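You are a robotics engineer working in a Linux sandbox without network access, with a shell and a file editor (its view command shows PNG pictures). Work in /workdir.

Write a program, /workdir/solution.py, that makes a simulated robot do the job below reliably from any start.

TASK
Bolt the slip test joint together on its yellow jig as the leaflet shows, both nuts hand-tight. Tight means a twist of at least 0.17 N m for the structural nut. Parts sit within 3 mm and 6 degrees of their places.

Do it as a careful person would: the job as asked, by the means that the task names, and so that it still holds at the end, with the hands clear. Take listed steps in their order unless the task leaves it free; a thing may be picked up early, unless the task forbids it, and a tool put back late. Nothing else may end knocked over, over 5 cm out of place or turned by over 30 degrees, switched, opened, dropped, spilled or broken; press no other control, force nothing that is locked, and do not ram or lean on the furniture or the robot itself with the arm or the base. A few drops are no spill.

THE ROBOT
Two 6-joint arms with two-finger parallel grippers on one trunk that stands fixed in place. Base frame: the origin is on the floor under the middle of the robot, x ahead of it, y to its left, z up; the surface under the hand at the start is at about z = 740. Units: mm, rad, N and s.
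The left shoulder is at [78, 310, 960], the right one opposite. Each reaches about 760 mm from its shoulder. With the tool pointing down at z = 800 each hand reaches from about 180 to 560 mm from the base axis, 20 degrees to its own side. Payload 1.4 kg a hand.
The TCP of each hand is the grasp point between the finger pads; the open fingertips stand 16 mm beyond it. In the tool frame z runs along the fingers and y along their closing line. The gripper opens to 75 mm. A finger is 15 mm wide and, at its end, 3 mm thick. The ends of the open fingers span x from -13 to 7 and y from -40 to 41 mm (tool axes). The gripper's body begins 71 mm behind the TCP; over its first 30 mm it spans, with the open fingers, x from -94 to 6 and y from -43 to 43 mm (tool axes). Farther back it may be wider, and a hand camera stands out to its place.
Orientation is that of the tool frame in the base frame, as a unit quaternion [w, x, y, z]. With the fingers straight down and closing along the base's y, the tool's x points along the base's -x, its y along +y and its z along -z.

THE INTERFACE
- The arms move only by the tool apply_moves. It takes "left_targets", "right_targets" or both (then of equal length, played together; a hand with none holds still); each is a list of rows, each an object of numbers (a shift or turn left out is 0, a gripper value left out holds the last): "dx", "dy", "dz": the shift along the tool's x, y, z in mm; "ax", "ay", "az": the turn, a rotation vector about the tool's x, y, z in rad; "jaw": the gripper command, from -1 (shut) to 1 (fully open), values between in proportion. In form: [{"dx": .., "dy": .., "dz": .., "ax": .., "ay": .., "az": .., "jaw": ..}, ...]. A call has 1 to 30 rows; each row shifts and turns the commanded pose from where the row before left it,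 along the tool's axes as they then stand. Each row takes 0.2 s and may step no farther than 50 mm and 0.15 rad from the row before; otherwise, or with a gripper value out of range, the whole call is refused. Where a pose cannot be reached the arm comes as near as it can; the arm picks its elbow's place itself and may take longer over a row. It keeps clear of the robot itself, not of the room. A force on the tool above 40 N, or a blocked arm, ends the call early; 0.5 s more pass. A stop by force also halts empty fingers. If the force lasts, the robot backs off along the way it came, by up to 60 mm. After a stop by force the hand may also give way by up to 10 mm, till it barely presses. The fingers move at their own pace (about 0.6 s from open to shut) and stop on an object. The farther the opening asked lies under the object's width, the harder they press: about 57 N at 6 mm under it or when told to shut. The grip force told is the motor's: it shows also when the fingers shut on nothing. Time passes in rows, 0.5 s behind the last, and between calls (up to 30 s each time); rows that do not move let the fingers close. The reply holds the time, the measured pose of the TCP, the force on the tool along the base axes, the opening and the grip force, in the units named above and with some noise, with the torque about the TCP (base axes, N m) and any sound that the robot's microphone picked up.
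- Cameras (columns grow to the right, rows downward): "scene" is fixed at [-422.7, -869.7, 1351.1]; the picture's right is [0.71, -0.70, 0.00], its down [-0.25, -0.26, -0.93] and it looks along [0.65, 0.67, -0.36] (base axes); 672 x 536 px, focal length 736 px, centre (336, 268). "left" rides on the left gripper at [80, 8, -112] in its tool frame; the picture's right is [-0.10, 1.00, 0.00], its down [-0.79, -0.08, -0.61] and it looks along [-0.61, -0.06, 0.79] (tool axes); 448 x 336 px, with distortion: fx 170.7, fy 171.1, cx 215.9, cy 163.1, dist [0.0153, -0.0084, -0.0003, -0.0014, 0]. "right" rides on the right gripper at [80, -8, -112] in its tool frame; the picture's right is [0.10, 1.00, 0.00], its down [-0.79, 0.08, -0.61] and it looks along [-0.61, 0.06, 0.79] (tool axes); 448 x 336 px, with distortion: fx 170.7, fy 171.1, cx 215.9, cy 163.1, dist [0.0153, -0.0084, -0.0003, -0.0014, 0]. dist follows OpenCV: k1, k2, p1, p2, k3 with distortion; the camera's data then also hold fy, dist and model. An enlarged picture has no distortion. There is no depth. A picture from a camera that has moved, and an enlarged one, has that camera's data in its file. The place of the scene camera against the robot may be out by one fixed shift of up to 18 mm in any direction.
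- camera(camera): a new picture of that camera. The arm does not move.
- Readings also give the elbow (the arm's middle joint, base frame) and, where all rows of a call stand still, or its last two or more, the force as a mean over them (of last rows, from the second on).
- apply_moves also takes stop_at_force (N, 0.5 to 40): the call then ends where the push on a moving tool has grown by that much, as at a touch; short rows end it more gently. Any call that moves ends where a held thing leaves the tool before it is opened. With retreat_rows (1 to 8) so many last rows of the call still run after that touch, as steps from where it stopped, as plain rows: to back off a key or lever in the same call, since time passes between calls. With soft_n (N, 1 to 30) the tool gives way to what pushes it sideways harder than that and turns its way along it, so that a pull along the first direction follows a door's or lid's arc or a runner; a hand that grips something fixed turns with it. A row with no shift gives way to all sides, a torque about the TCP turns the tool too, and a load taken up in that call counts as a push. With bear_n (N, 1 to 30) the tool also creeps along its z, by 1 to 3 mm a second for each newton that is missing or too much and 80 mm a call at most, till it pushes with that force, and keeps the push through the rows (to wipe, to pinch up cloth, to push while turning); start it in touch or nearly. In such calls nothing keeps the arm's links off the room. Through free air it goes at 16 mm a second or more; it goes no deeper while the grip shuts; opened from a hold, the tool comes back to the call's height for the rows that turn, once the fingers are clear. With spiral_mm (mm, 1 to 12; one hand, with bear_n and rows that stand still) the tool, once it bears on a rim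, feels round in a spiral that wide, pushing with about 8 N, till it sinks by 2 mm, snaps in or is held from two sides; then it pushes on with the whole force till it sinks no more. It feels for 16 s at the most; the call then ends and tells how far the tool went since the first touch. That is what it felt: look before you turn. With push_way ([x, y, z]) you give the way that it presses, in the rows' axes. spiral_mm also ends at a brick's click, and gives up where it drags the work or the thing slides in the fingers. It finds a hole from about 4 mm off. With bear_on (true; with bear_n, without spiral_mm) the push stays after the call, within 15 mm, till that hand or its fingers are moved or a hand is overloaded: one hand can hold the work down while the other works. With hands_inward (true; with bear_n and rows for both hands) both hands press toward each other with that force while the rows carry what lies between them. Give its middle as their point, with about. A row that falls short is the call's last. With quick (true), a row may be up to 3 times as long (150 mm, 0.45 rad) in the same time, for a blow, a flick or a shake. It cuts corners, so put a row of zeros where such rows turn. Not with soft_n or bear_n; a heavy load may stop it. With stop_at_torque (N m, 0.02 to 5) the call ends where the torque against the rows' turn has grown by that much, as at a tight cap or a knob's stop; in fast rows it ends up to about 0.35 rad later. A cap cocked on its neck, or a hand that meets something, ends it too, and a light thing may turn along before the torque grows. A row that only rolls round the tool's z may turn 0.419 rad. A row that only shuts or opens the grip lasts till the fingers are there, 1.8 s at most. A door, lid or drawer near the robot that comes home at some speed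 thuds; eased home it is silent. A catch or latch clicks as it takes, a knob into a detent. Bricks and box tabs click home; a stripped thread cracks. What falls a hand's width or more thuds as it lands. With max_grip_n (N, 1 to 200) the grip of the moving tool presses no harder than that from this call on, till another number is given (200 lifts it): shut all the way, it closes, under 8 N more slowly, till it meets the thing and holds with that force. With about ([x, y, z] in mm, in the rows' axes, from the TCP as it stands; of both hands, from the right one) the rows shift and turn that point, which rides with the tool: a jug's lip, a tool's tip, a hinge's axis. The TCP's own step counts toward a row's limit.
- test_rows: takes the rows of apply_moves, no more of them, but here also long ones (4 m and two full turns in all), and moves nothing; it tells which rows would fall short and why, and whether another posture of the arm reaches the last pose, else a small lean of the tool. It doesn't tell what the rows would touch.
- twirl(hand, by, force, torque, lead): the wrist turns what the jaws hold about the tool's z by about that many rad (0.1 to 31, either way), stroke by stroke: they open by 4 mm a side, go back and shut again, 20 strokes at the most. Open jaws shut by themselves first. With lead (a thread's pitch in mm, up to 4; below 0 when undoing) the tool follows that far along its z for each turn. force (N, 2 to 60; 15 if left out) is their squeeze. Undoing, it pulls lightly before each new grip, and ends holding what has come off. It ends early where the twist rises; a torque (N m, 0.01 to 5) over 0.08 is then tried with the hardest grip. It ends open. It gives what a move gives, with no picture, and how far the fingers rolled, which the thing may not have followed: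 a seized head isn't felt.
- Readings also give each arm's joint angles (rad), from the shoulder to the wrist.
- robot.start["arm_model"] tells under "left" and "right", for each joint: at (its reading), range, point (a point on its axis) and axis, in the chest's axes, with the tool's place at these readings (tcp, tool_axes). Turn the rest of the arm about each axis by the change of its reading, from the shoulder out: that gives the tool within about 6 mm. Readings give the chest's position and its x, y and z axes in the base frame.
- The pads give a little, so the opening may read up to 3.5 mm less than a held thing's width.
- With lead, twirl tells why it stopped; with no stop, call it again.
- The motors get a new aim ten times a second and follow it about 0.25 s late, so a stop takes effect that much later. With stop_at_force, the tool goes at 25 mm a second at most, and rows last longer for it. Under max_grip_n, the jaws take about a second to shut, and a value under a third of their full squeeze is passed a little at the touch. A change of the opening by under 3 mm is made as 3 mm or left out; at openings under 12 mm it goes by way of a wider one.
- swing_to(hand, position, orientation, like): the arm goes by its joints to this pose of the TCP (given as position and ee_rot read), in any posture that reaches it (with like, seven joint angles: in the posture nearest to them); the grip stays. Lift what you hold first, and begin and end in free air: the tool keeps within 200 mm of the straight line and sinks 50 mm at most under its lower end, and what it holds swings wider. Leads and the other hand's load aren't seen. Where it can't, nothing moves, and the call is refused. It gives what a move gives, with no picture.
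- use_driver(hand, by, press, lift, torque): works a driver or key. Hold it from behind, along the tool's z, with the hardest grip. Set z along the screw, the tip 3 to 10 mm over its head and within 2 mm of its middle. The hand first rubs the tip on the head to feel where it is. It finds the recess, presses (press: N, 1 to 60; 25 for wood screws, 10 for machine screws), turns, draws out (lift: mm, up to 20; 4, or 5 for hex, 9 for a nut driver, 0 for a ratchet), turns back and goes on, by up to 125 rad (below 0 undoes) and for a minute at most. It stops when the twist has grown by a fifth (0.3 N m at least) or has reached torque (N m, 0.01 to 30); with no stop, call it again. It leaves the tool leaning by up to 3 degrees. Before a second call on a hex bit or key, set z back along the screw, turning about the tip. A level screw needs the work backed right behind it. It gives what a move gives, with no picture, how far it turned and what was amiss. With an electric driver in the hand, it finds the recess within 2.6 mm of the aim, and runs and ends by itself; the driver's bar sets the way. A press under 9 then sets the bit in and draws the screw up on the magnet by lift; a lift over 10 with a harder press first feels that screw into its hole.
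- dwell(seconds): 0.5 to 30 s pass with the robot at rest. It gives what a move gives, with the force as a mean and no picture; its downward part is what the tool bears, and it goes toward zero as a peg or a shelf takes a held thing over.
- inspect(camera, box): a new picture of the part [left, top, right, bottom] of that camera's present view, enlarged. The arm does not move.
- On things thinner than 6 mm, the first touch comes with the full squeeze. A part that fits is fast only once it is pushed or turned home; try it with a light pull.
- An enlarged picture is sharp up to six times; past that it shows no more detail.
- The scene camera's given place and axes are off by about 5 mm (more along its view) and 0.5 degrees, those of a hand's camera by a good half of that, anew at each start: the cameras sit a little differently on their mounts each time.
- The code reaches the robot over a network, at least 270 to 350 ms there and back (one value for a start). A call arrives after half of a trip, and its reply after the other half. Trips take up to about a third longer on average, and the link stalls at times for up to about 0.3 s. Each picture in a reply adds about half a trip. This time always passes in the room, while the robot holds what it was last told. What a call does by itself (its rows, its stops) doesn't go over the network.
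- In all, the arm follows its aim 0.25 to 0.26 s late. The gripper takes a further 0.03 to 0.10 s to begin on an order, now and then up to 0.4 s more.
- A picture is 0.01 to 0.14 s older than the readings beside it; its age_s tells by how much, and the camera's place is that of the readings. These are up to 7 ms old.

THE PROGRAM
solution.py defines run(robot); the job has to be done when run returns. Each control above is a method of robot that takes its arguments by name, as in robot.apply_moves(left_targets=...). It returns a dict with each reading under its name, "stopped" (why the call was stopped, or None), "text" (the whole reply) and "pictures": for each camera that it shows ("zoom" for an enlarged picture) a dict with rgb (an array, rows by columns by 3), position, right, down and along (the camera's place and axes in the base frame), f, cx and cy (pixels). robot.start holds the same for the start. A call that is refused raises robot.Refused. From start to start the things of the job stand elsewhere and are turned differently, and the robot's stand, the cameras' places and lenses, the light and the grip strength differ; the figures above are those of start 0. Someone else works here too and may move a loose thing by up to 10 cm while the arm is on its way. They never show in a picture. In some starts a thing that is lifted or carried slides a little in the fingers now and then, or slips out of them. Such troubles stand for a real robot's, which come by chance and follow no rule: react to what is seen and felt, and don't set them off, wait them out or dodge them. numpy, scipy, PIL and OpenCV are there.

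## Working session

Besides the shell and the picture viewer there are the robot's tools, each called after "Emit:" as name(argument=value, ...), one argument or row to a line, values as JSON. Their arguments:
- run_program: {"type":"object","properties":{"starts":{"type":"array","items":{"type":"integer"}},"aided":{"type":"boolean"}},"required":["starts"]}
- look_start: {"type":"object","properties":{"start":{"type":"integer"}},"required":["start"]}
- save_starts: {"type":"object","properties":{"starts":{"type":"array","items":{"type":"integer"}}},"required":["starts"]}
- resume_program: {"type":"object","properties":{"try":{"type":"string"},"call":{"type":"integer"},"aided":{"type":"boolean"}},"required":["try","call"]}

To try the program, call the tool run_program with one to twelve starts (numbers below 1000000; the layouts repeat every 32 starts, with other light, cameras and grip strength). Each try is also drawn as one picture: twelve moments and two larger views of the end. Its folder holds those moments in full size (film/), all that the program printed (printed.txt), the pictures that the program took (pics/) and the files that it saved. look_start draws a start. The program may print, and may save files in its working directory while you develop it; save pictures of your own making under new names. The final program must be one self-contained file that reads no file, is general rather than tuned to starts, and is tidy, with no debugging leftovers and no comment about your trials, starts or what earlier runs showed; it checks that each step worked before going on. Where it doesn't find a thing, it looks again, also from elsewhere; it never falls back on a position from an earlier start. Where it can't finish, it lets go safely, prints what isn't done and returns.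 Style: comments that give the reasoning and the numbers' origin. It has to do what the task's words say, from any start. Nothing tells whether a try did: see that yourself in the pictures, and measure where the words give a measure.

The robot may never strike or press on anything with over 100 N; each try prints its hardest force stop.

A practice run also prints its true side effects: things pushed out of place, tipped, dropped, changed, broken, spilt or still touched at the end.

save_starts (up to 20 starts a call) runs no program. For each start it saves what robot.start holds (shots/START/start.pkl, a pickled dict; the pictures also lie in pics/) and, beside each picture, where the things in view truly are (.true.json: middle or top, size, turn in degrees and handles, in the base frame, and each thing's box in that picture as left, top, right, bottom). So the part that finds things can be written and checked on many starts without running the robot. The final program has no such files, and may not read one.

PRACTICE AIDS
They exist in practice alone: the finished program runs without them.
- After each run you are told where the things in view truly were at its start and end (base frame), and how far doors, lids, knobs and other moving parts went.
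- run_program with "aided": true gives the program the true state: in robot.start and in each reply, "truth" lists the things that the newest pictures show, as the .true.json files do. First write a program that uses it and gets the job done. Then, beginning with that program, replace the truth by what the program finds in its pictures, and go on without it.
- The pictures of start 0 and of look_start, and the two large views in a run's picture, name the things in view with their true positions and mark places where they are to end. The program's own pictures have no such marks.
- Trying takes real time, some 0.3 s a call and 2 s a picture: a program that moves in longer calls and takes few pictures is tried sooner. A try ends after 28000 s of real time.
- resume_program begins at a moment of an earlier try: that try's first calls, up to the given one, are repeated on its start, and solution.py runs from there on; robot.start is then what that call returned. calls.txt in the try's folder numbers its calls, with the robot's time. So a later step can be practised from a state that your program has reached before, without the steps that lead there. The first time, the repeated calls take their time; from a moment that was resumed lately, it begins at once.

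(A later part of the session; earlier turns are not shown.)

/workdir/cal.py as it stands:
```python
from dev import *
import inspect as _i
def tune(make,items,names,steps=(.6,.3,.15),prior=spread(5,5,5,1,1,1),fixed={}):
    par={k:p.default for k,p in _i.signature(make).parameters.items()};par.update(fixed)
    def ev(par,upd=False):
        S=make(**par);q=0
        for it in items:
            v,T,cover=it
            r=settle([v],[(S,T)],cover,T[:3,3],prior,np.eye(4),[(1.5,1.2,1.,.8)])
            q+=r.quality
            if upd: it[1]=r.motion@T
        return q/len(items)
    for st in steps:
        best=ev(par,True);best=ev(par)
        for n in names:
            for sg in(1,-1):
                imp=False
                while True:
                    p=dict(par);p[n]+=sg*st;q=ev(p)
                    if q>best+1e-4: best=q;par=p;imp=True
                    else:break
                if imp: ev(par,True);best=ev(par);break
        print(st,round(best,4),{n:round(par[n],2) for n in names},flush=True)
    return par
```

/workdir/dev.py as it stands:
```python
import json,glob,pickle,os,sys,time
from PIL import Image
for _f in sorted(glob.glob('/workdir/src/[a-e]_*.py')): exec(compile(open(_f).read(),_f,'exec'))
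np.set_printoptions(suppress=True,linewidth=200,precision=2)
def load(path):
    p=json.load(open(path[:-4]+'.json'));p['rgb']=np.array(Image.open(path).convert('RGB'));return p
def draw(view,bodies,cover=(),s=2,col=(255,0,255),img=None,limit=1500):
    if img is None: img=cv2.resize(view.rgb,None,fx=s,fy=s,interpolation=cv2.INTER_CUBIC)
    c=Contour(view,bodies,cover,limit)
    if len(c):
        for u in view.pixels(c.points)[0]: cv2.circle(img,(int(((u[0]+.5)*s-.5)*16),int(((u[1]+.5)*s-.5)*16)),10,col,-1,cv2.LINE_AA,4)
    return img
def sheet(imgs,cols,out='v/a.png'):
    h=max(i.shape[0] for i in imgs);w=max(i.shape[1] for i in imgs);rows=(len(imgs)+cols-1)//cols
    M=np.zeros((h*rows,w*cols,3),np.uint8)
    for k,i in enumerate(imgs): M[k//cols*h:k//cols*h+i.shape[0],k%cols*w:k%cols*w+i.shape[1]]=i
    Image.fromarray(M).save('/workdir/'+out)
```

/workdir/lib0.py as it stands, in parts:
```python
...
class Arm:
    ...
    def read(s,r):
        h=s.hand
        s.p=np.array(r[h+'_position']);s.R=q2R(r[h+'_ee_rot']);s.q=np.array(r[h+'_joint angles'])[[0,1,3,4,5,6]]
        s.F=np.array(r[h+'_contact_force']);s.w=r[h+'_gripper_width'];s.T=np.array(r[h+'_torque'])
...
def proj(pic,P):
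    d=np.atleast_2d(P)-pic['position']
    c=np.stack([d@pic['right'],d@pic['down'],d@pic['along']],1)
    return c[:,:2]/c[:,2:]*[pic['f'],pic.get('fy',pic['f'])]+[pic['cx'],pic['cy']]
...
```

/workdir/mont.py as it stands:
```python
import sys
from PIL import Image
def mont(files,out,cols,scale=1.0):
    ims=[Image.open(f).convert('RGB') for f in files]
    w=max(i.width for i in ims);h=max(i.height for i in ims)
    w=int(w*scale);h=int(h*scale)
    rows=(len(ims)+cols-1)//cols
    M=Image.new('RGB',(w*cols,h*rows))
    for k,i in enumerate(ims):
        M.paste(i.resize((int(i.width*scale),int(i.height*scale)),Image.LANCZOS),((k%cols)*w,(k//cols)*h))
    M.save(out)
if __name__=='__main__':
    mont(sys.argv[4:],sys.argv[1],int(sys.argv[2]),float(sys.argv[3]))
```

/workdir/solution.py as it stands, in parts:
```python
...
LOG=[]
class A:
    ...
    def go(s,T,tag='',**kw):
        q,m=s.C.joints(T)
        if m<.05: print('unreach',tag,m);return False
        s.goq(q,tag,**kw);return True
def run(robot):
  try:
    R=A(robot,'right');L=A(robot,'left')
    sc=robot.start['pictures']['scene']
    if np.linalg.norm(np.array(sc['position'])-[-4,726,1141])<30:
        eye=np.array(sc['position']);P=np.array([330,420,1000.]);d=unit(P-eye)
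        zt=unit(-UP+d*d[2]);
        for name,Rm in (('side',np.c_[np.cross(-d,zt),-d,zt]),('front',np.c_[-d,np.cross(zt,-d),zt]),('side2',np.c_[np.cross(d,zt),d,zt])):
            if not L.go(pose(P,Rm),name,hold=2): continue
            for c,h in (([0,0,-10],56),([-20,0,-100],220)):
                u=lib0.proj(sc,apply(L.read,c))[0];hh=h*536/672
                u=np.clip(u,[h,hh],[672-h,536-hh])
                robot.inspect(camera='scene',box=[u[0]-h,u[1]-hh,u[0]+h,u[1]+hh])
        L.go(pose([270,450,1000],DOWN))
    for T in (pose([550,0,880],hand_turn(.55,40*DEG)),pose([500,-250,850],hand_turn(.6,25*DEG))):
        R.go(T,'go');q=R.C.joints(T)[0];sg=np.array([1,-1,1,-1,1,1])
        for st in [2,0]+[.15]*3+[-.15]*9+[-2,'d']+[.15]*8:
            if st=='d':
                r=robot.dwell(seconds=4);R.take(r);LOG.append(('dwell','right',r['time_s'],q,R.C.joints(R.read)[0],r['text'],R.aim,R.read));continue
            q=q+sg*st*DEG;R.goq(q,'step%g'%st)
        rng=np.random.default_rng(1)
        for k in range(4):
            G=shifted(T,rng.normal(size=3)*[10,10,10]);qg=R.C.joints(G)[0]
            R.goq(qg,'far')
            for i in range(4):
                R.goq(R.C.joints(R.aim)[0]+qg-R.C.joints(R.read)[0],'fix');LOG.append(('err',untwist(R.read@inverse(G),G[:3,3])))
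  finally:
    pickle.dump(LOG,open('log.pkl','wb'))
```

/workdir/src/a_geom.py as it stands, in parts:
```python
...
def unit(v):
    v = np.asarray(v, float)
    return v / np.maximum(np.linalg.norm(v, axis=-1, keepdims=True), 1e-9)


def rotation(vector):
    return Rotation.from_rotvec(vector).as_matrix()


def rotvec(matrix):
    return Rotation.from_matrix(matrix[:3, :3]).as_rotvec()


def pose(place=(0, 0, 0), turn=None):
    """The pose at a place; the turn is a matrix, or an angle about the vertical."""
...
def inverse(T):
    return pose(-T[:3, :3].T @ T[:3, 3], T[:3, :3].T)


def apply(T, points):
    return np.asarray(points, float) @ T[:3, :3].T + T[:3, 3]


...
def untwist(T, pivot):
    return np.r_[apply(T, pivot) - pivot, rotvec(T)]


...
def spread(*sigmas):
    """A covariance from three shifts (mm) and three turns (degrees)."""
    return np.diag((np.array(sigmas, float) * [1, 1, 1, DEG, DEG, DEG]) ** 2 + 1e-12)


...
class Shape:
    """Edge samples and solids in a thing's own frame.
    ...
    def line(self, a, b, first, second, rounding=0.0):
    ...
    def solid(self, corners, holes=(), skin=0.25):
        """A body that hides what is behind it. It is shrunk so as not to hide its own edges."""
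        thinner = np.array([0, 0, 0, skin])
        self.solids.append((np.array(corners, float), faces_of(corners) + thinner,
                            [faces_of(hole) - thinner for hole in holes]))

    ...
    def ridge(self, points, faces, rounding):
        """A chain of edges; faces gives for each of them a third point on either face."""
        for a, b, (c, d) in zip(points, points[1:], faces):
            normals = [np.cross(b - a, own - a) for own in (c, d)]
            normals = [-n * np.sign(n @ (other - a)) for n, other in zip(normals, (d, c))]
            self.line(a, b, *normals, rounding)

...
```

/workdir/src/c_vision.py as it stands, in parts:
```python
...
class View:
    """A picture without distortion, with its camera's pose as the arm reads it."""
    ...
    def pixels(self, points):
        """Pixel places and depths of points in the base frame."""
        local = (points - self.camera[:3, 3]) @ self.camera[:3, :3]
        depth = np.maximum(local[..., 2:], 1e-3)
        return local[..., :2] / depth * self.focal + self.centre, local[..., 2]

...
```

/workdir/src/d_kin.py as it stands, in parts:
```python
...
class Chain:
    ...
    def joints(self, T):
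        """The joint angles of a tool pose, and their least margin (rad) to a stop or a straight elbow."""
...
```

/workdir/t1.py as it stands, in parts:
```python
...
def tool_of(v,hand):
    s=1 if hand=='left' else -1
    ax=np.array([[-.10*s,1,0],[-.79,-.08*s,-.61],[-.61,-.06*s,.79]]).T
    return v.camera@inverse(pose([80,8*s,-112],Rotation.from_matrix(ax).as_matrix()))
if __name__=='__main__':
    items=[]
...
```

```bash
cd /workdir; python - <<'E'
from dev import *
for s in (13,):
    L=pickle.load(open(f'runs/007_start{s}/log.pkl','rb'));last=None
    for e in L:
        if e[0]=='err': print('      err',(e[1]/[1,1,1,DEG,DEG,DEG]).round(1));continue
        tag,side,t,qa,qr=e[:5]
        if tag in('fix','far'): continue
        print('%-9s'%tag,'lag',((qa-qr)/DEG).round(2))
for s in (4,7):
    L=pickle.load(open(f'runs/007_start{s}/log.pkl','rb'))
    print(np.array([np.linalg.norm(e[1][:3]) for e in L if e[0]=='err']).reshape(-1,4).round(1).tolist())
    print(np.array([(e[3]-e[4])/DEG for e in L if e[0] in('step2','step-2','dwell')]))
print(L[3][5])
E
```

```text
go        lag [-0.03  0.29 -0.4   0.01  0.02 -0.5 ]
step2     lag [-0.09  0.12 -0.53 -0.02  0.05  0.14]
step0     lag [-0.11  0.03 -0.35 -0.23  0.15  0.19]
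step0.15  lag [ 0.01 -0.08 -0.08 -0.17  0.24  0.31]
step0.15  lag [-0.01 -0.18 -0.06 -0.24  0.28  0.33]
step0.15  lag [ 0.08 -0.24 -0.02 -0.24  0.36  0.3 ]
step-0.15 lag [ 0.04 -0.04 -0.27 -0.01  0.15  0.17]
step-0.15 lag [-0.08  0.1  -0.65  0.37  0.02  0.04]
step-0.15 lag [-0.06  0.14 -0.29  0.26 -0.   -0.02]
step-0.15 lag [-0.01  0.29 -0.27  0.38 -0.19 -0.22]
step-0.15 lag [-0.13  0.33 -0.4   0.38 -0.4  -0.41]
step-0.15 lag [-0.07  0.17 -0.2   0.24 -0.27 -0.19]
step-0.15 lag [ 0.04  0.26 -0.32  0.42 -0.24 -0.15]
step-0.15 lag [ 0.07  0.32 -0.43  0.59 -0.21 -0.31]
step-0.15 lag [-0.    0.32 -0.55  0.66 -0.42 -0.21]
step-2    lag [ 0.08  0.18 -0.38  0.63 -0.17 -0.5 ]
dwell     lag [ 0.1   0.16 -0.32  0.59 -0.16 -0.48]
step0.15  lag [ 0.21  0.07 -0.24  0.44 -0.03 -0.36]
step0.15  lag [ 0.21  0.02  0.    0.19  0.19 -0.27]
step0.15  lag [ 0.11 -0.08 -0.16 -0.03  0.14 -0.14]
step0.15  lag [ 0.2  -0.12 -0.25 -0.    0.47  0.15]
step0.15  lag [ 0.09 -0.06 -0.27  0.08  0.37 -0.02]
step0.15  lag [ 0.21 -0.2  -0.19 -0.    0.5   0.1 ]
step0.15  lag [ 0.18 -0.34  0.18 -0.22  0.45  0.11]
step0.15  lag [ 0.2  -0.07 -0.2  -0.01  0.56  0.11]
      err [ 0.4 -0.   0.7 -0.1 -0.   0.1]
      err [ 0.1  0.2 -0.8  0.   0.3 -0.2]
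      err [-0.9 -0.2 -2.8 -0.1  0.4 -0.3]
      err [-0.6 -0.6 -1.1 -0.1  0.3 -0. ]
      err [-0.1 -0.5 -0.2 -0.3 -0.3 -0. ]
      err [ 0.8 -0.5  0.4 -0.1 -0.2 -0.3]
      err [ 0.2  0.4  1.5  0.2 -0.2 -0.2]
      err [ 0.1  0.4  1.   0.  -0.1 -0. ]
      err [ 0.3 -0.5 -0.2 -0.1  0.1 -0.1]
      err [ 0.1 -0.   0.1 -0.1  0.1  0.1]
      err [-1.8  0.2 -2.3 -0.2  0.3  0.1]
      err [-0.3 -0.  -1.1 -0.1  0.  -0.1]
      err [ 0.9  0.4 -0.7 -0.1  0.  -0.3]
      err [ 0.1 -0.5 -0.9 -0.2  0.2  0.4]
      err [-0.7 -0.5 -2.1 -0.4  0.4  0.4]
      err [-0.  -0.6 -0.1  0.1  0.   0. ]
go        lag [ 0.01  0.4  -0.43  0.38  0.34  0.28]
step2     lag [ 0.17  0.04  0.01 -0.37  0.56  0.33]
step0     lag [ 0.15  0.03 -0.   -0.36  0.55  0.31]
step0.15  lag [ 0.12 -0.21  0.31 -0.5   0.57  0.17]
step0.15  lag [ 0.11 -0.01 -0.45  0.27  0.31  0.15]
step0.15  lag [-0.   -0.16 -0.09 -0.02  0.31  0.04]
step-0.15 lag [-0.04  0.01 -0.33  0.32  0.16 -0.09]
step-0.15 lag [-0.05  0.14 -0.14  0.32  0.15 -0.11]
step-0.15 lag [-0.11  0.28 -0.31  0.51  0.04 -0.18]
step-0.15 lag [-0.06  0.25 -0.16  0.3  -0.13 -0.38]
step-0.15 lag [ 0.01  0.3  -0.17  0.4  -0.04 -0.25]
step-0.15 lag [-0.06  0.44 -0.4   0.5  -0.22 -0.3 ]
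step-0.15 lag [ 0.01  0.33 -0.4   0.49 -0.07 -0.18]
step-0.15 lag [-0.03  0.31 -0.21  0.36 -0.3  -0.36]
step-0.15 lag [ 0.02  0.44 -0.37  0.52 -0.18 -0.11]
step-2    lag [-0.12  0.44 -0.2   0.18 -0.19 -0.47]
dwell     lag [-0.08  0.41 -0.26  0.25 -0.31 -0.52]
step0.15  lag [ 0.07  0.26 -0.11  0.1  -0.16 -0.37]
step0.15  lag [ 0.19  0.04  0.25 -0.33  0.02 -0.23]
step0.15  lag [-0.02 -0.02  0.31 -0.4   0.05 -0.19]
step0.15  lag [-0.06 -0.   -0.01 -0.13  0.15  0.02]
step0.15  lag [ 0.03 -0.15  0.14 -0.28  0.42  0.23]
step0.15  lag [-0.01 -0.31  0.46 -0.51  0.45  0.08]
step0.15  lag [-0.03 -0.33  0.56 -0.67  0.5  -0.03]
step0.15  lag [ 0.08 -0.36  0.5  -0.62  0.59  0.07]
      err [ 0.4  0.4  0.8  0.2 -0.1 -0.3]
      err [-0.4  0.8 -0.5  0.1  0.1 -0.1]
      err [-0.3  0.5  0.3  0.1  0.3 -0.3]
      err [-2.2  0.1 -2.  -0.   0.4 -0. ]
      err [-1.4 -0.1  0.1 -0.  -0.3  0. ]
      err [ 1.8  0.4  1.6  0.2 -0.5 -0.1]
      err [ 1.   0.4  0.7  0.1 -0.4  0.1]
      err [-0.2 -0.3 -0.6 -0.2  0.2 -0.1]
      err [-0.3 -0.6  0.2 -0.2 -0.1 -0.1]
      err [-0.2  0.4 -0.3 -0.   0.1 -0.1]
      err [ 0.2 -0.1  0.1 -0.   0.1 -0.1]
      err [ 0.3 -0.1  0.1 -0.   0.1 -0.1]
      err [-1.3 -0.5 -0.7 -0.2  0.   0. ]
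      err [ 1.2 -0.2  0.6  0.  -0.1  0.1]
      err [-0.9 -0.6 -1.1  0.   0.2  0.2]
      err [-0.2  0.  -0.6 -0.  -0.1  0.2]
[[0.7, 0.9, 2.6, 2.1], [0.8, 4.3, 1.2, 0.9], [1.4, 0.5, 0.9, 3.7], [1.0, 0.6, 0.9, 3.6], [0.8, 0.8, 0.5, 1.6], [1.4, 0.5, 1.0, 0.9], [1.0, 0.4, 1.2, 1.5], [0.6, 0.4, 2.0, 1.6]]
[[-0.13 -0.38 -0.01 -0.39  0.14  0.33]
 [ 0.16  0.62 -1.08  0.98 -0.09 -0.45]
 [ 0.11  0.52 -0.85  0.75 -0.15 -0.47]
 [-0.05 -0.38  0.18 -0.29  0.45  0.38]
 [-0.09  1.19 -1.46  0.91 -0.3  -0.25]
 [-0.07  1.14 -1.43  0.82 -0.27 -0.24]]
[[0.7, 0.4, 0.7, 0.8], [1.3, 1.0, 1.6, 1.9], [1.7, 1.4, 2.8, 0.7], [1.6, 0.9, 1.2, 0.6], [1.0, 0.7, 0.7, 2.8], [1.3, 0.7, 1.1, 0.5], [1.2, 2.7, 0.6, 2.2], [0.5, 0.5, 0.6, 0.7]]
[[ 0.16 -0.02 -0.21 -0.17  0.31  0.26]
 [-0.03  0.41 -0.83  1.03 -0.34 -0.31]
 [ 0.    0.37 -0.76  1.   -0.32 -0.28]
 [ 0.14 -0.18  0.08 -0.25  0.53  0.2 ]
 [-0.04  0.12  0.13 -0.08 -0.33 -0.36]
 [ 0.01  0.1   0.16 -0.07 -0.2  -0.32]]
time_s: 8.2
left_position: [253.3, 470.6, 961.5]
left_ee_rot: [-0.001, -0.003, 1.0, 0.004]
left_contact_force: [0.2, -0.4, 0.4]
left_torque: [0.0, 0.02, 0.01]
left_gripper_width: 75.0
left_gripper_force: 0.0
left_joint angles: [-0.62, 0.077, 0.0, 1.819, 1.243, 1.578, -0.614]
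left_elbow: [92.9, 323.0, 1223.0]
right_position: [557.7, -14.6, 888.2]
right_ee_rot: [0.341, -0.257, 0.899, 0.099]
right_contact_force: [3.8, 2.9, -0.8]
right_torque: [0.02, 0.03, -0.08]
right_gripper_width: 75.0
right_gripper_force: 0.0
right_joint angles: [0.513, 0.754, 0.0, 1.278, 0.384, 1.539, -0.033]
right_elbow: [235.1, -201.0, 1151.9]
right joints allow a turn about the tool's z of: [2.094, -1.92]
chest position: [-0.1, -0.0, 960.0]
chest axes: [[1.0, 0.0, 0.0], [0.0, 1.0, 0.0], [0.0, 0.0, 1.0]]
```

```bash
cd /workdir; python - <<'E'
from dev import *
import re
def jr(t):
    q=np.delete(np.array(eval(re.search(r'right_joint angles: (.*)',t).group(1))),2)
    return q*[-1,1,1,1,-1,-1]+[0,0,0,0,np.pi,0]
for s in (13,):
    L=pickle.load(open(f'runs/007_start{s}/log.pkl','rb'));last=None;la=None
    for e in L[:66]:
        if e[0]=='err': continue
        tag,side,t,qa,qr=e[:5];q=jr(e[5])
        if last is not None: print('%-9s'%tag,'dcmd',((qa-la)/DEG).round(2),'dq',((q-last)/DEG).round(2),'lag',((qa-q)/DEG).round(2),(e[6]-e[7])[:3,3].round(1))
        last=q;la=qa
E
```

```text
step2     dcmd [ 2. -2.  2. -2.  2.  2.] dq [ 2.01 -1.83  2.12 -1.89  1.78  1.26] lag [-0.06  0.14 -0.41 -0.16  0.16  0.27] [1.6 2.  2.3]
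step0     dcmd [0. 0. 0. 0. 0. 0.] dq [0.   0.11 0.   0.   0.   0.  ] lag [-0.06  0.02 -0.41 -0.16  0.16  0.27] [1.4 2.4 2.5]
step0.15  dcmd [ 0.15 -0.15  0.15 -0.15  0.15  0.15] dq [ 0.11  0.   -0.23  0.    0.    0.11] lag [-0.03 -0.13 -0.03 -0.31  0.31  0.3 ] [0.7 0.9 1.6]
step0.15  dcmd [ 0.15 -0.15  0.15 -0.15  0.15  0.15] dq [ 0.06 -0.23  0.29 -0.34  0.23  0.11] lag [ 0.06 -0.05 -0.16 -0.11  0.23  0.34] [0.8 1.3 2.7]
step0.15  dcmd [ 0.15 -0.15  0.15 -0.15  0.15  0.15] dq [ 0.11  0.    0.   -0.06  0.11  0.11] lag [ 0.1  -0.2  -0.01 -0.21  0.26  0.37] [1.1 0.7 3. ]
step-0.15 dcmd [-0.15  0.15 -0.15  0.15 -0.15 -0.15] dq [-0.11  0.    0.    0.   -0.11  0.  ] lag [ 0.06 -0.05 -0.16 -0.06  0.23  0.22] [1.2 0.6 2.3]
step-0.15 dcmd [-0.15  0.15 -0.15  0.15 -0.15 -0.15] dq [-0.06  0.    0.23 -0.11  0.    0.  ] lag [-0.03  0.1  -0.54  0.21  0.08  0.07] [0.9 1.5 2.4]
step-0.15 dcmd [-0.15  0.15 -0.15  0.15 -0.15 -0.15] dq [-0.11  0.11 -0.63  0.29  0.    0.  ] lag [-0.06  0.14 -0.06  0.07 -0.07 -0.08] [-0.1  0.6 -0.1]
step-0.15 dcmd [-0.15  0.15 -0.15  0.15 -0.15 -0.15] dq [-0.23  0.   -0.06  0.   -0.11  0.  ] lag [ 0.02  0.29 -0.15  0.22 -0.11 -0.23] [-0.3 -0.5 -2. ]
step-0.15 dcmd [-0.15  0.15 -0.15  0.15 -0.15 -0.15] dq [-0.06  0.    0.17  0.    0.    0.  ] lag [-0.08  0.44 -0.48  0.37 -0.26 -0.38] [-0.2  0.4 -1.4]
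step-0.15 dcmd [-0.15  0.15 -0.15  0.15 -0.15 -0.15] dq [-0.11  0.4  -0.4   0.29 -0.11 -0.23] lag [-0.11  0.19 -0.23  0.24 -0.29 -0.3 ] [-0.2  0.  -0.9]
step-0.15 dcmd [-0.15  0.15 -0.15  0.15 -0.15 -0.15] dq [-0.29  0.11 -0.11  0.   -0.17 -0.29] lag [ 0.02  0.22 -0.26  0.39 -0.27 -0.16] [ 0.2 -1.1 -1.4]
step-0.15 dcmd [-0.15  0.15 -0.15  0.15 -0.15 -0.15] dq [-0.23  0.11 -0.06  0.   -0.11 -0.11] lag [ 0.1   0.26 -0.35  0.54 -0.31 -0.2 ] [ 0.  -1.2 -1.6]
step-0.15 dcmd [-0.15  0.15 -0.15  0.15 -0.15 -0.15] dq [-0.11  0.06  0.    0.11 -0.11 -0.11] lag [ 0.07  0.35 -0.5   0.57 -0.34 -0.23] [ 0.3 -1.  -1. ]
step-2    dcmd [-2.  2. -2.  2. -2. -2.] dq [-2.06  2.01 -1.83  1.72 -2.29 -1.78] lag [ 0.13  0.34 -0.67  0.85 -0.05 -0.46] [-0.2 -1.2 -0.6]
dwell     dcmd [ 0.  0. -0.  0.  0.  0.] dq [ 0.    0.   -0.11  0.    0.11  0.  ] lag [ 0.13  0.34 -0.56  0.85 -0.16 -0.46] [-0.2 -1.4 -0.7]
step0.15  dcmd [ 0.15 -0.15  0.15 -0.15  0.15  0.15] dq [0.11 0.   0.   0.17 0.   0.  ] lag [ 0.17  0.19 -0.41  0.53 -0.01 -0.31] [ 0.5 -2.  -0.1]
step0.15  dcmd [ 0.15 -0.15  0.15 -0.15  0.15  0.15] dq [ 0.06  0.   -0.4   0.34  0.    0.  ] lag [ 0.26  0.04  0.15  0.04  0.14 -0.16] [ 0.1 -1.5 -0.6]
step0.15  dcmd [ 0.15 -0.15  0.15 -0.15  0.15  0.15] dq [ 0.23  0.    0.4  -0.11  0.    0.11] lag [ 0.18 -0.11 -0.11  0.    0.29 -0.12] [1.2 0.  1.9]
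step0.15  dcmd [ 0.15 -0.15  0.15 -0.15  0.15  0.15] dq [ 0.17 -0.06  0.11  0.    0.11  0.  ] lag [ 0.16 -0.2  -0.07 -0.15  0.32  0.03] [1.5 0.  2.7]
step0.15  dcmd [ 0.15 -0.15  0.15 -0.15  0.15  0.15] dq [ 0.23 -0.34  0.4  -0.4   0.17  0.17] lag [ 0.08 -0.01 -0.32  0.1   0.3   0.01] [0.8 0.7 2.1]
step0.15  dcmd [ 0.15 -0.15  0.15 -0.15  0.15  0.15] dq [ 0.    0.    0.    0.   -0.11  0.  ] lag [ 0.23 -0.16 -0.17 -0.05  0.56  0.16] [ 1.4 -0.   3.2]
step0.15  dcmd [ 0.15 -0.15  0.15 -0.15  0.15  0.15] dq [ 0.17  0.   -0.17  0.    0.11  0.11] lag [ 0.21 -0.31  0.15 -0.2   0.6   0.19] [ 0.7 -0.3  2.6]
step0.15  dcmd [ 0.15 -0.15  0.15 -0.15  0.15  0.15] dq [ 0.11 -0.4   0.46 -0.4   0.11  0.29] lag [ 0.24 -0.05 -0.16  0.05  0.63  0.06] [1.1 0.1 2. ]
far       dcmd [-0.89  2.01 -4.1   2.38 -0.68 -0.75] dq [-0.8   1.32 -3.38  1.72 -0.23 -0.29] lag [ 0.16  0.64 -0.87  0.72  0.19 -0.41] [ 0.8 -0.4 -1.5]
fix       dcmd [ 0.15  0.64 -1.06  0.93  0.16 -0.44] dq [ 0.17  0.8  -1.38  1.2   0.11 -0.29] lag [ 0.14  0.48 -0.55  0.45  0.23 -0.56] [ 0.3 -0.4 -2.2]
fix       dcmd [-0.   -0.1   0.36 -0.29  0.05 -0.13] dq [-0.06  0.23  0.    0.06  0.   -0.4 ] lag [ 0.19  0.16 -0.2   0.1   0.28 -0.29] [ 0.1 -0.6 -1.4]
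fix       dcmd [-0.01 -0.33  0.52 -0.45  0.01  0.29] dq [ 0.   -0.11  0.46 -0.29  0.    0.  ] lag [ 0.18 -0.06 -0.13 -0.07  0.3   0.01] [ 1.  -0.4  1.4]
fix       dcmd [ 0.04 -0.26  0.01 -0.14  0.12  0.3 ] dq [ 0.06 -0.23  0.11 -0.11  0.11  0.17] lag [ 0.16 -0.09 -0.24 -0.09  0.3   0.14] [1.5 0.3 2.5]
far       dcmd [-1.27 -3.46  6.05 -2.42 -1.04 -0.87] dq [-1.09 -3.61  6.19 -2.58 -0.29 -0.4 ] lag [-0.02  0.06 -0.38  0.07 -0.46 -0.33] [2.  0.3 2.4]
fix       dcmd [-0.   -0.05 -0.23 -0.17 -0.39 -0.29] dq [-0.17 -0.06 -0.06 -0.23 -0.92 -0.17] lag [ 0.15  0.07 -0.55  0.13  0.07 -0.44] [2.  0.7 2.5]
fix       dcmd [ 0.09  0.14 -0.34  0.3   0.37 -0.16] dq [ 0.17  0.   -0.11  0.    0.11 -0.29] lag [ 0.06  0.21 -0.78  0.43  0.33 -0.32] [1.2 1.1 2.1]
fix       dcmd [ 0.    0.04 -0.06  0.18  0.33  0.12] dq [-0.06  0.   -0.29  0.34  0.17 -0.11] lag [ 0.12  0.25 -0.55  0.26  0.49 -0.08] [1.  0.7 0.6]
fix       dcmd [ 0.05  0.16 -0.03  0.1   0.16  0.24] dq [0.   0.   0.   0.   0.11 0.29] lag [ 0.18  0.41 -0.58  0.36  0.53 -0.13] [ 0.8  0.3 -0.5]
far       dcmd [ 0.65  0.92 -1.26  0.29  0.03  0.7 ] dq [ 0.8   0.86 -1.2   0.06  0.52  0.52] lag [ 0.03  0.48 -0.64  0.6   0.05  0.05] [-0.1 -0.4 -1.8]
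fix       dcmd [ 0.07  0.41 -0.53  0.59  0.18  0.1 ] dq [ 0.06  0.63 -1.03  0.92  0.06  0.11] lag [ 0.04  0.25 -0.14  0.27  0.17  0.03] [-0.4  0.1 -1.5]
fix       dcmd [-0.04 -0.14  0.27 -0.3   0.04 -0.02] dq [-0.06  0.    0.    0.   -0.06  0.  ] lag [ 0.06  0.11  0.13 -0.03  0.27  0.01] [-0.4  0.1 -1.6]
fix       dcmd [-0.03 -0.13  0.32 -0.33 -0.09 -0.07] dq [-0.11 -0.11  0.63 -0.17  0.   -0.11] lag [ 0.15  0.09 -0.18 -0.19  0.18  0.06] [ 1.4 -0.1  0.8]
fix       dcmd [ 0.13 -0.08 -0.22 -0.09  0.05  0.03] dq [ 0.11  0.   -0.23 -0.11  0.    0.  ] lag [ 0.16  0.01 -0.17 -0.17  0.23  0.09] [ 1.7 -0.1  1.9]
far       dcmd [ 0.91  0.92 -1.97  1.29  0.49  0.75] dq [ 0.97  0.29 -1.32  0.4   0.4   0.57] lag [ 0.09  0.64 -0.82  0.72  0.31  0.27] [ 0.4 -0.3 -1.9]
fix       dcmd [ 0.11  0.61 -0.89  0.82  0.28  0.25] dq [ 0.    1.03 -1.38  1.09  0.06  0.11] lag [ 0.2   0.22 -0.34  0.45  0.53  0.41] [-0.5 -0.8 -1.3]
fix       dcmd [ 0.07 -0.34  0.49 -0.21  0.32  0.22] dq [ 0.17 -0.11  0.    0.23  0.4   0.57] lag [ 0.09 -0.01  0.15  0.01  0.45  0.06] [-0.5 -0.3 -0.4]
fix       dcmd [-0.09 -0.2   0.28 -0.33 -0.28 -0.45] dq [-0.06  0.    0.4  -0.23  0.   -0.06] lag [ 0.06 -0.21  0.03 -0.09  0.17 -0.34] [0.2 0.2 1.7]
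fix       dcmd [-0.03 -0.32  0.34 -0.54 -0.18 -0.39] dq [ 0.   -0.4   0.4  -0.52 -0.06 -0.34] lag [ 0.03 -0.13 -0.03 -0.11  0.05 -0.38] [0.3 0.8 1.7]
go        dcmd [ 26.74 -14.28  26.53   6.03  11.89  27.71] dq [ 26.7  -14.78  26.93   5.61  11.57  27.04] lag [ 0.08  0.37 -0.42  0.3   0.36  0.28] [ 0.2  0.7 -1.1]
step2     dcmd [ 2. -2.  2. -2.  2.  2.] dq [ 1.89 -1.72  1.66 -1.38  1.83  2.01] lag [ 0.19  0.09 -0.08 -0.32  0.53  0.28] [1.5 0.2 0.2]
step0     dcmd [0. 0. 0. 0. 0. 0.] dq [0.   0.11 0.   0.   0.   0.  ] lag [ 0.19 -0.02 -0.08 -0.32  0.53  0.28] [1.5 0.4 0.3]
step0.15  dcmd [ 0.15 -0.15  0.15 -0.15  0.15  0.15] dq [ 0.17 -0.11 -0.11  0.    0.17  0.29] lag [ 0.16 -0.06  0.18 -0.47  0.5   0.14] [0.7 0.6 0.7]
step0.15  dcmd [ 0.15 -0.15  0.15 -0.15  0.15  0.15] dq [ 0.23 -0.29  0.8  -0.92  0.4   0.11] lag [ 0.08  0.08 -0.47  0.29  0.25  0.18] [1.6 0.  2.2]
```

```bash
cd /workdir; python - <<'E'
s=open('solution.py').read()
i=s.index('def run(robot)')
s=s[:i]+'''def run(robot):
    L=A(robot,'left')
    sc=robot.start['pictures']['scene'];eye=np.array(sc['position'])
    for name in ('side','front','side2','tip'):
        best=None
        for P in np.random.default_rng(0).uniform([250,150,900],[500,480,1080],(600,3)):
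            u=lib0.proj(sc,P)[0]
            if not(150<u[0]<520 and 230<u[1]<450):continue
            d=unit(P-eye)
            for spin in (-1.2,-.8,-.4,0,.4,.8,1.2):
                zt=rotation(d*spin)@unit(-UP+d*d[2])
                Rm={'side':np.c_[np.cross(-d,zt),-d,zt],'front':np.c_[-d,np.cross(zt,-d),zt],'side2':np.c_[np.cross(d,zt),d,zt],'tip':np.c_[d,np.cross(zt,d),zt]}[name]
                m=L.C.joints(pose(P,Rm))[1]
                c=np.linalg.norm(P-eye)+30*abs(spin)
                if m>.15 and(best is None or c<best[0]): best=(c,P,Rm)
        if best is None: print('no',name);continue
        L.go(pose(*best[1:]),name,hold=2);print(name,best[0],L.read.round(3).tolist())
        LOG.append(('pose',name,L.read))
        for c,h in (([0,0,-10],56),([-20,0,-100],240)):
            u=lib0.proj(sc,apply(L.read,c))[0];hh=h*536/672
            u=np.clip(u,[h,hh],[672-h,536-hh])
            robot.inspect(camera='scene',box=[u[0]-h,u[1]-hh,u[0]+h,u[1]+hh])
        robot.inspect(camera='left',box=[150,110,300,222.5])
    pickle.dump(LOG,open('log.pkl','wb'))
'''
open('solution.py','w').write(s)
E
python -c "import solution"
```

```text
(no output)
```

Emit:
run_program(
  starts=[4],
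  aided=true,
)

```text
start 4: the program ran to its end; ended at 31 s after 17 calls; force stops 0; side effects: none; picture: runs/008_start4/film.png
truly, at the start (base frame, mm): cover plate middle [431.0, 284.0, 761.0], turned -89.0 degrees; cover plate middle [511.0, 285.0, 761.0], turned -89.0 degrees; pull plate middle [591.0, 287.0, 763.0], turned 91.0 degrees; pull plate middle [671.0, 289.0, 763.0], turned -89.0 degrees; structural bolt middle [664.0, -72.0, 768.0], turned 146.0 degrees; hardened washer middle [470.0, -185.0, 760.0], turned -90.0 degrees; hardened washer middle [540.0, -185.0, 760.0], turned -90.0 degrees; structural bolt middle [644.0, -331.0, 776.0], turned 167.0 degrees; hardened washer middle [470.0, -255.0, 760.0], turned -90.0 degrees; hardened washer middle [540.0, -255.0, 760.0], turned -90.0 degrees; structural nut middle [490.0, -325.0, 754.0], turned -90.0 degrees; structural nut middle [550.0, -323.0, 754.0], turned 91.0 degrees; slip joint jig middle [550.0, 0.0, 762.0], turned -90.0 degrees; plate board middle [551.0, 286.0, 749.0], turned -89.0 degrees; blue t-shirt middle [611.0, -484.0, 790.0], its own corners (two of the hem, then the upper outer ends) [[653.0, -388.0, 746.0], [635.0, -418.0, 745.0], [571.0, -387.0, 774.0], [585.0, -389.0, 748.0]], the middle of its top edge [590.0, -540.0, 825.0], 12% lying open; laundry tub middle [605.0, -488.0, 780.0], turned -90.0 degrees
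truly, at the end (base frame, mm): cover plate middle [431.0, 284.0, 761.0], turned -89.0 degrees; cover plate middle [511.0, 285.0, 761.0], turned -89.0 degrees; pull plate middle [591.0, 287.0, 763.0], turned 91.0 degrees; pull plate middle [671.0, 289.0, 763.0], turned -89.0 degrees; structural bolt middle [664.0, -72.0, 768.0], turned 146.0 degrees; hardened washer middle [470.0, -185.0, 760.0], turned -90.0 degrees; hardened washer middle [540.0, -185.0, 760.0], turned -90.0 degrees; structural bolt middle [644.0, -331.0, 776.0], turned 167.0 degrees; hardened washer middle [470.0, -255.0, 760.0], turned -90.0 degrees; hardened washer middle [540.0, -255.0, 760.0], turned -90.0 degrees; structural nut middle [490.0, -325.0, 754.0], turned -90.0 degrees; structural nut middle [550.0, -323.0, 754.0], turned 91.0 degrees; yellow duster middle [503.0, 535.0, 756.0], its own corners [[500.0, 508.0, 740.0], [565.0, 472.0, 757.0], [562.0, 596.0, 711.0], [425.0, 555.0, 741.0]], 24% lying open; blue t-shirt middle [611.0, -484.0, 790.0], its own corners (two of the hem, then the upper outer ends) [[653.0, -388.0, 746.0], [635.0, -418.0, 745.0], [571.0, -387.0, 774.0], [585.0, -389.0, 748.0]], the middle of its top edge [590.0, -540.0, 825.0], 12% lying open; laundry tub middle [605.0, -488.0, 780.0], turned -90.0 degrees; bolt board middle [560.0, -255.0, 750.0], turned -90.0 degrees
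side 387.0298060993811 [[-0.704, -0.704, 0.099, 260.0], [-0.604, 0.666, 0.438, 473.3], [-0.374, 0.248, -0.893, 1048.5], [0.0, 0.0, 0.0, 1.0]]
front 387.0298060993811 [[-0.705, 0.702, 0.102, 258.1], [0.666, 0.605, 0.437, 474.8], [0.245, 0.376, -0.894, 1046.8], [0.0, 0.0, 0.0, 1.0]]
side2 533.8117748095049 [[0.695, 0.544, 0.471, 253.0], [0.219, -0.783, 0.582, 321.3], [0.685, -0.301, -0.663, 971.2], [0.0, 0.0, 0.0, 1.0]]
tip 387.0298060993811 [[0.729, -0.679, 0.085, 250.6], [-0.644, -0.637, 0.424, 481.0], [-0.234, -0.364, -0.902, 1045.2], [0.0, 0.0, 0.0, 1.0]]
```

```bash
cd /workdir
P=runs/008_start4/pics; ls $P | grep png | tr '\n' ' '; F=($(ls $P/*zoom.png)); python mont.py v/a.png 2 1 ${F[0]} ${F[1]} ${F[3]} ${F[4]}
```

```text
000_left.png 000_right.png 000_scene.png 002_zoom.png 003_zoom.png 005_zoom.png 008_zoom.png 009_zoom.png 010_zoom.png 013_zoom.png 014_zoom.png 015_zoom.png 019_zoom.png 020_zoom.png 021_zoom.png 
```

View /workdir/v/a.png

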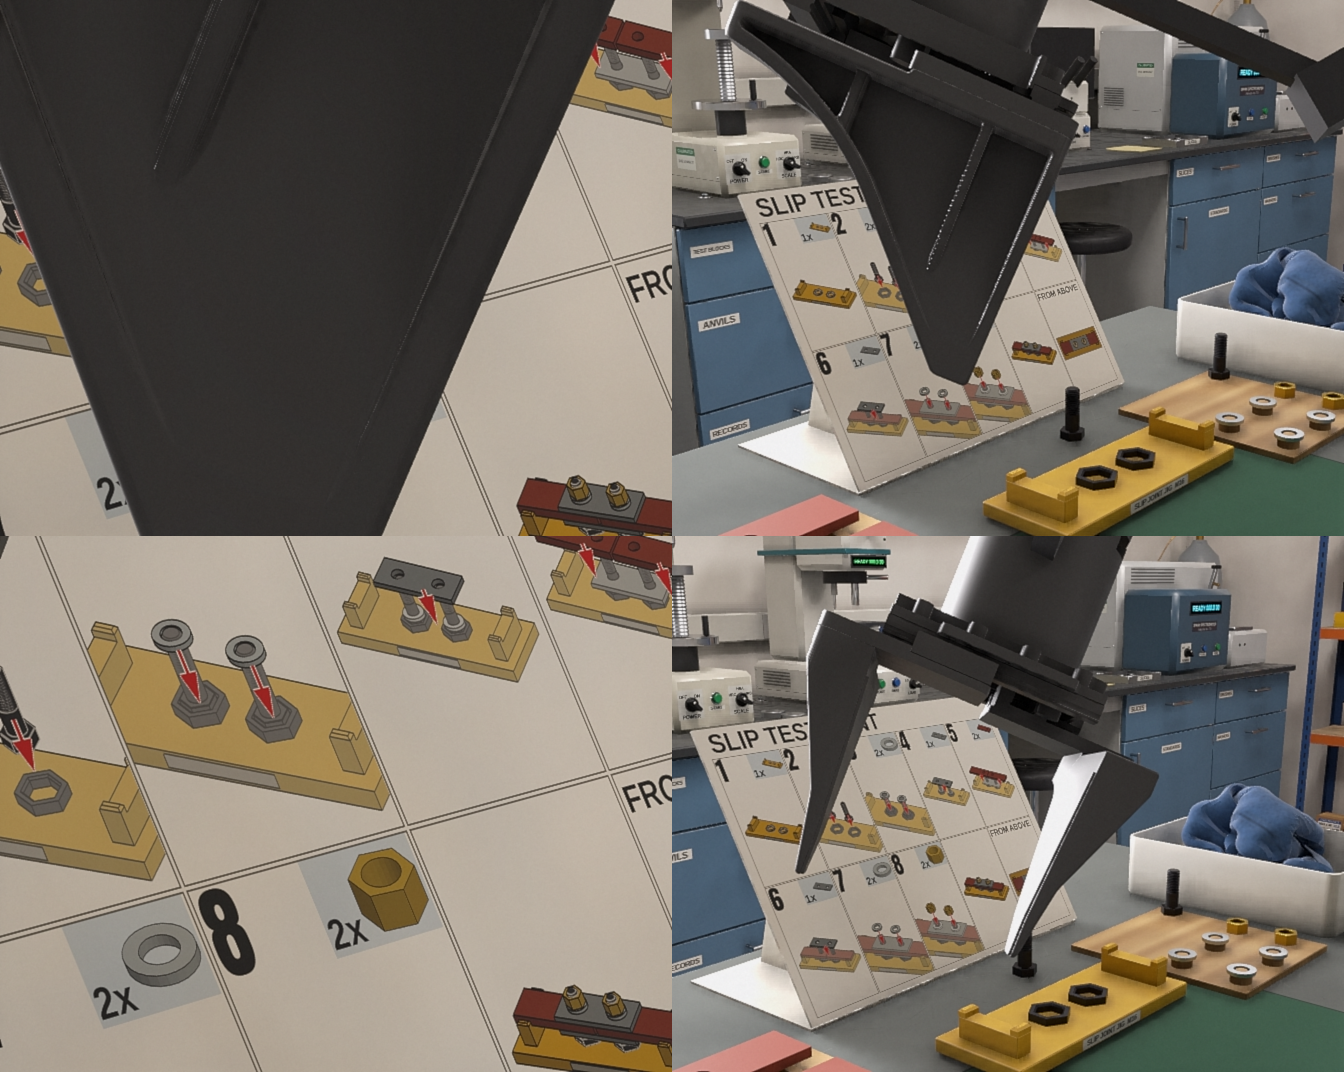

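```bash
cd /workdir; cat > t6.py <<'E'
from dev import *
P='runs/008_start4/pics/'
Ts={'003':[[-0.704, -0.704, 0.099, 260.0], [-0.604, 0.666, 0.438, 473.3], [-0.374, 0.248, -0.893, 1048.5]],'009':[[-0.705, 0.702, 0.102, 258.1], [0.666, 0.605, 0.437, 474.8], [0.245, 0.376, -0.894, 1046.8]],
'014':[[0.695, 0.544, 0.471, 253.0], [0.219, -0.783, 0.582, 321.3], [0.685, -0.301, -0.663, 971.2]],'020':[[0.729, -0.679, 0.085, 250.6], [-0.644, -0.637, 0.424, 481.0], [-0.234, -0.364, -0.902, 1045.2]]}
Ts={k:pose(np.array(v)[:,3],Rotation.from_matrix(np.array(v)[:,:3]).as_matrix()) for k,v in Ts.items()}
def ortho(n,ax,val,lo,hi,zlo=-200,zhi=30,s=3):
    v=View(load(P+n+'_zoom.png'));a=np.arange(lo,hi,1/s);z=np.arange(zlo,zhi,1/s)
    A,Z=np.meshgrid(a,z);X=np.stack([A,A*0+val,Z],-1) if ax==1 else np.stack([A*0+val,A,Z],-1)
    img=cv2.remap(v.rgb,v.pixels(apply(Ts[n],X))[0].astype(np.float32),None,cv2.INTER_CUBIC)
    img=np.uint8(255*(img/255)**.6)
    for g in range(-200,200,20):
        if lo<g<hi: cv2.line(img,(int((g-lo)*s),0),(int((g-lo)*s),img.shape[0]),(0,255,255) if g else(255,0,0),1);cv2.putText(img,str(g),(int((g-lo)*s)+2,12),0,.35,(255,255,0))
        if zlo<g<zhi: cv2.line(img,(0,int((g-zlo)*s)),(img.shape[1],int((g-zlo)*s)),(0,255,255) if g else(255,0,0),1);cv2.putText(img,str(g),(2,int((g-zlo)*s)-2),0,.35,(255,255,0))
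    return img
if __name__=='__main__':
    sheet([ortho('014',1,0,-130,110,-260),ortho('009',0,3,-90,90,-260)],2)
E
python t6.py
```

```text
(no output)
```

View /workdir/v/a.png

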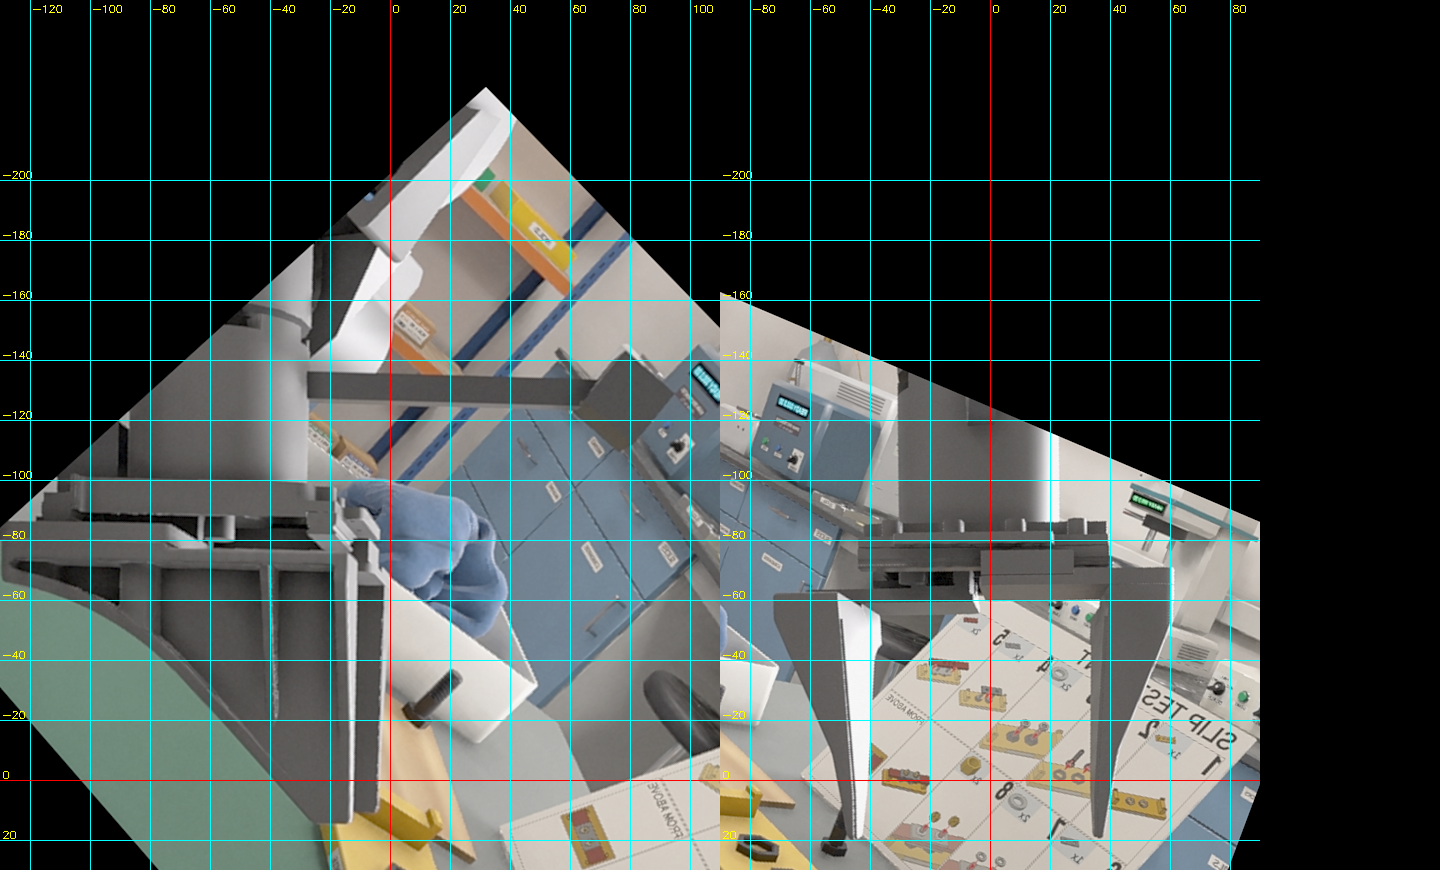

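```bash
cd /workdir; cat > t7.py <<'E'
from cal import *
from t6 import Ts,P
from t1 import tool_of
def finger_shape(w=75.,b0=-3.,b1=-22.,b2=-48.,t0=3.,t1=7.,t2=20.,z1=-10.,rnd=1.,s1=0.,s2=0.,f1=6.5,f2=6.5):
    shape=Shape(.5)
    for side in(1,-1):
        L=[np.array([[f,side*(w/2+s),z],[f,side*(w/2+t),z],[b,side*(w/2+t),z],[b,side*(w/2+s),z]]) for z,f,b,t,s in[(16,6.5,b0,t0,0),(z1,f1,b1,t1,s1),(-42,f2,b2,t2,s2)]]
        L=np.array(L)
        for k in range(4):
            shape.ridge(L[:,k],[(L[i,k-1],L[i,(k+1)%4]) for i in range(2)],rnd)
            shape.ridge(L[0,[k-1,k]],[(L[1,k],L[0,(k+1)%4])],rnd)
        for i in range(2): shape.solid(np.vstack(L[i:i+2]),skin=.25+rnd/2)
    return shape
if __name__=='__main__':
    items=[];S=finger_shape()
    for n,T in Ts.items():
        v=View(load(P+n+'_zoom.png'));r=fit([v],[(S,T)],[],T[:3,3],spread(8,8,8,2,2,2));print(n,r.quality,r.count,T[:3,:3].T@untwist(r.motion,T[:3,3])[:3]);items.append([v,r.motion@T,[]])
    own=[(P+n+'_zoom.png','left') for n in('005','010','015','021')]+[('runs/006_start4/pics/046_zoom.png','right'),('runs/006_start4/pics/101_zoom.png','left')]
    N=sorted(glob.glob('runs/006_start13/pics/*zoom.png'));own+=[(N[5],'right'),(N[16],'left')]
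    for f,h in own:
        v=View(load(f));T=tool_of(v,h);r=fit([v],[(S,T)],[],T[:3,3],spread(3,3,4,.4,.4,.4));print(f,r.quality,r.count,T[:3,:3].T@untwist(r.motion,T[:3,3])[:3]);items.append([v,r.motion@T,[]])
    par=tune(finger_shape,items,'b0 b1 b2 t0 t1 t2 z1 rnd s1 s2 f1 f2'.split(),steps=(1.,.5,.25),prior=spread(3,3,3,.5,.5,.5))
    pickle.dump((par,items),open('fing.pkl','wb'))
    for (f,h),(v,T,_) in zip(own,items[4:]):
        T0=tool_of(v,h);d=inverse(T0)@T;print(d[:3,3],rotvec(d)/DEG)
    sheet([draw(v,[(finger_shape(**par),T)],s=672/v.size[0]) for v,T,_ in [items[i] for i in(0,1,4,10)]],2)
E
python t7.py
```

```text
003 0.7144584118124763 178 [ 0.21 -5.02  6.39]
009 0.5997396082676488 395 [-2.22 -2.75 -2.92]
014 0.7967849205891485 278 [-20.02  -0.11  -3.91]
020 0.5985436829124468 472 [-6.82 -0.41 -2.52]
runs/008_start4/pics/005_zoom.png 0.482235403021074 421 [-0.34 -2.96  1.93]
runs/008_start4/pics/010_zoom.png 0.46819794945219667 419 [-0.22 -3.13  1.59]
runs/008_start4/pics/015_zoom.png 0.4966298685017153 421 [-0.48 -2.92  1.17]
runs/008_start4/pics/021_zoom.png 0.5075076862130394 417 [-0.39 -3.13  1.18]
runs/006_start4/pics/046_zoom.png 0.5031896801789674 422 [ 0.89 -1.83  0.3 ]
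runs/006_start4/pics/101_zoom.png 0.5061481258691406 421 [-0.31 -2.89  2.11]
runs/006_start13/pics/046_zoom.png 0.4903612964927354 424 [ 5.67  0.35 -6.31]
runs/006_start13/pics/099_zoom.png 0.6106724268071475 160 [ 2.05  1.97 -5.69]
1.0 0.6094 {'b0': -4.0, 'b1': -25.0, 'b2': -46.0, 't0': 3.0, 't1': 7.0, 't2': 19.0, 'z1': -10.0, 'rnd': 1.0, 's1': 0.0, 's2': 0.0, 'f1': 6.5, 'f2': 6.5}
0.5 0.6473 {'b0': -5.0, 'b1': -26.5, 'b2': -46.5, 't0': 3.5, 't1': 7.0, 't2': 18.5, 'z1': -10.0, 'rnd': 1.0, 's1': 0.0, 's2': 0.0, 'f1': 6.5, 'f2': 6.5}
0.25 0.6677 {'b0': -5.0, 'b1': -27.0, 'b2': -46.5, 't0': 3.5, 't1': 7.0, 't2': 18.5, 'z1': -10.25, 'rnd': 1.0, 's1': 0.0, 's2': 0.25, 'f1': 6.75, 'f2': 7.25}
[-0.04 -3.03 -0.93] [ 0.01 -1.05 -0.38]
[ 0.12 -3.34 -1.06] [-0.59 -1.28 -1.17]
[-0.27 -3.04 -0.94] [-0.01 -1.15 -0.53]
[-0.17 -3.28 -1.06] [-0.52 -1.93 -1.03]
[ 1.01 -2.18 -2.15] [-0.84 -1.8  -0.54]
[ 0.08 -3.23 -1.14] [-0.51 -1.49 -0.9 ]
[ 6.03  0.68 -9.71] [ 0.84 -1.48  1.06]
[ 0.03  0.71 -4.86] [-1.72 -0.43 -0.4 ]
```

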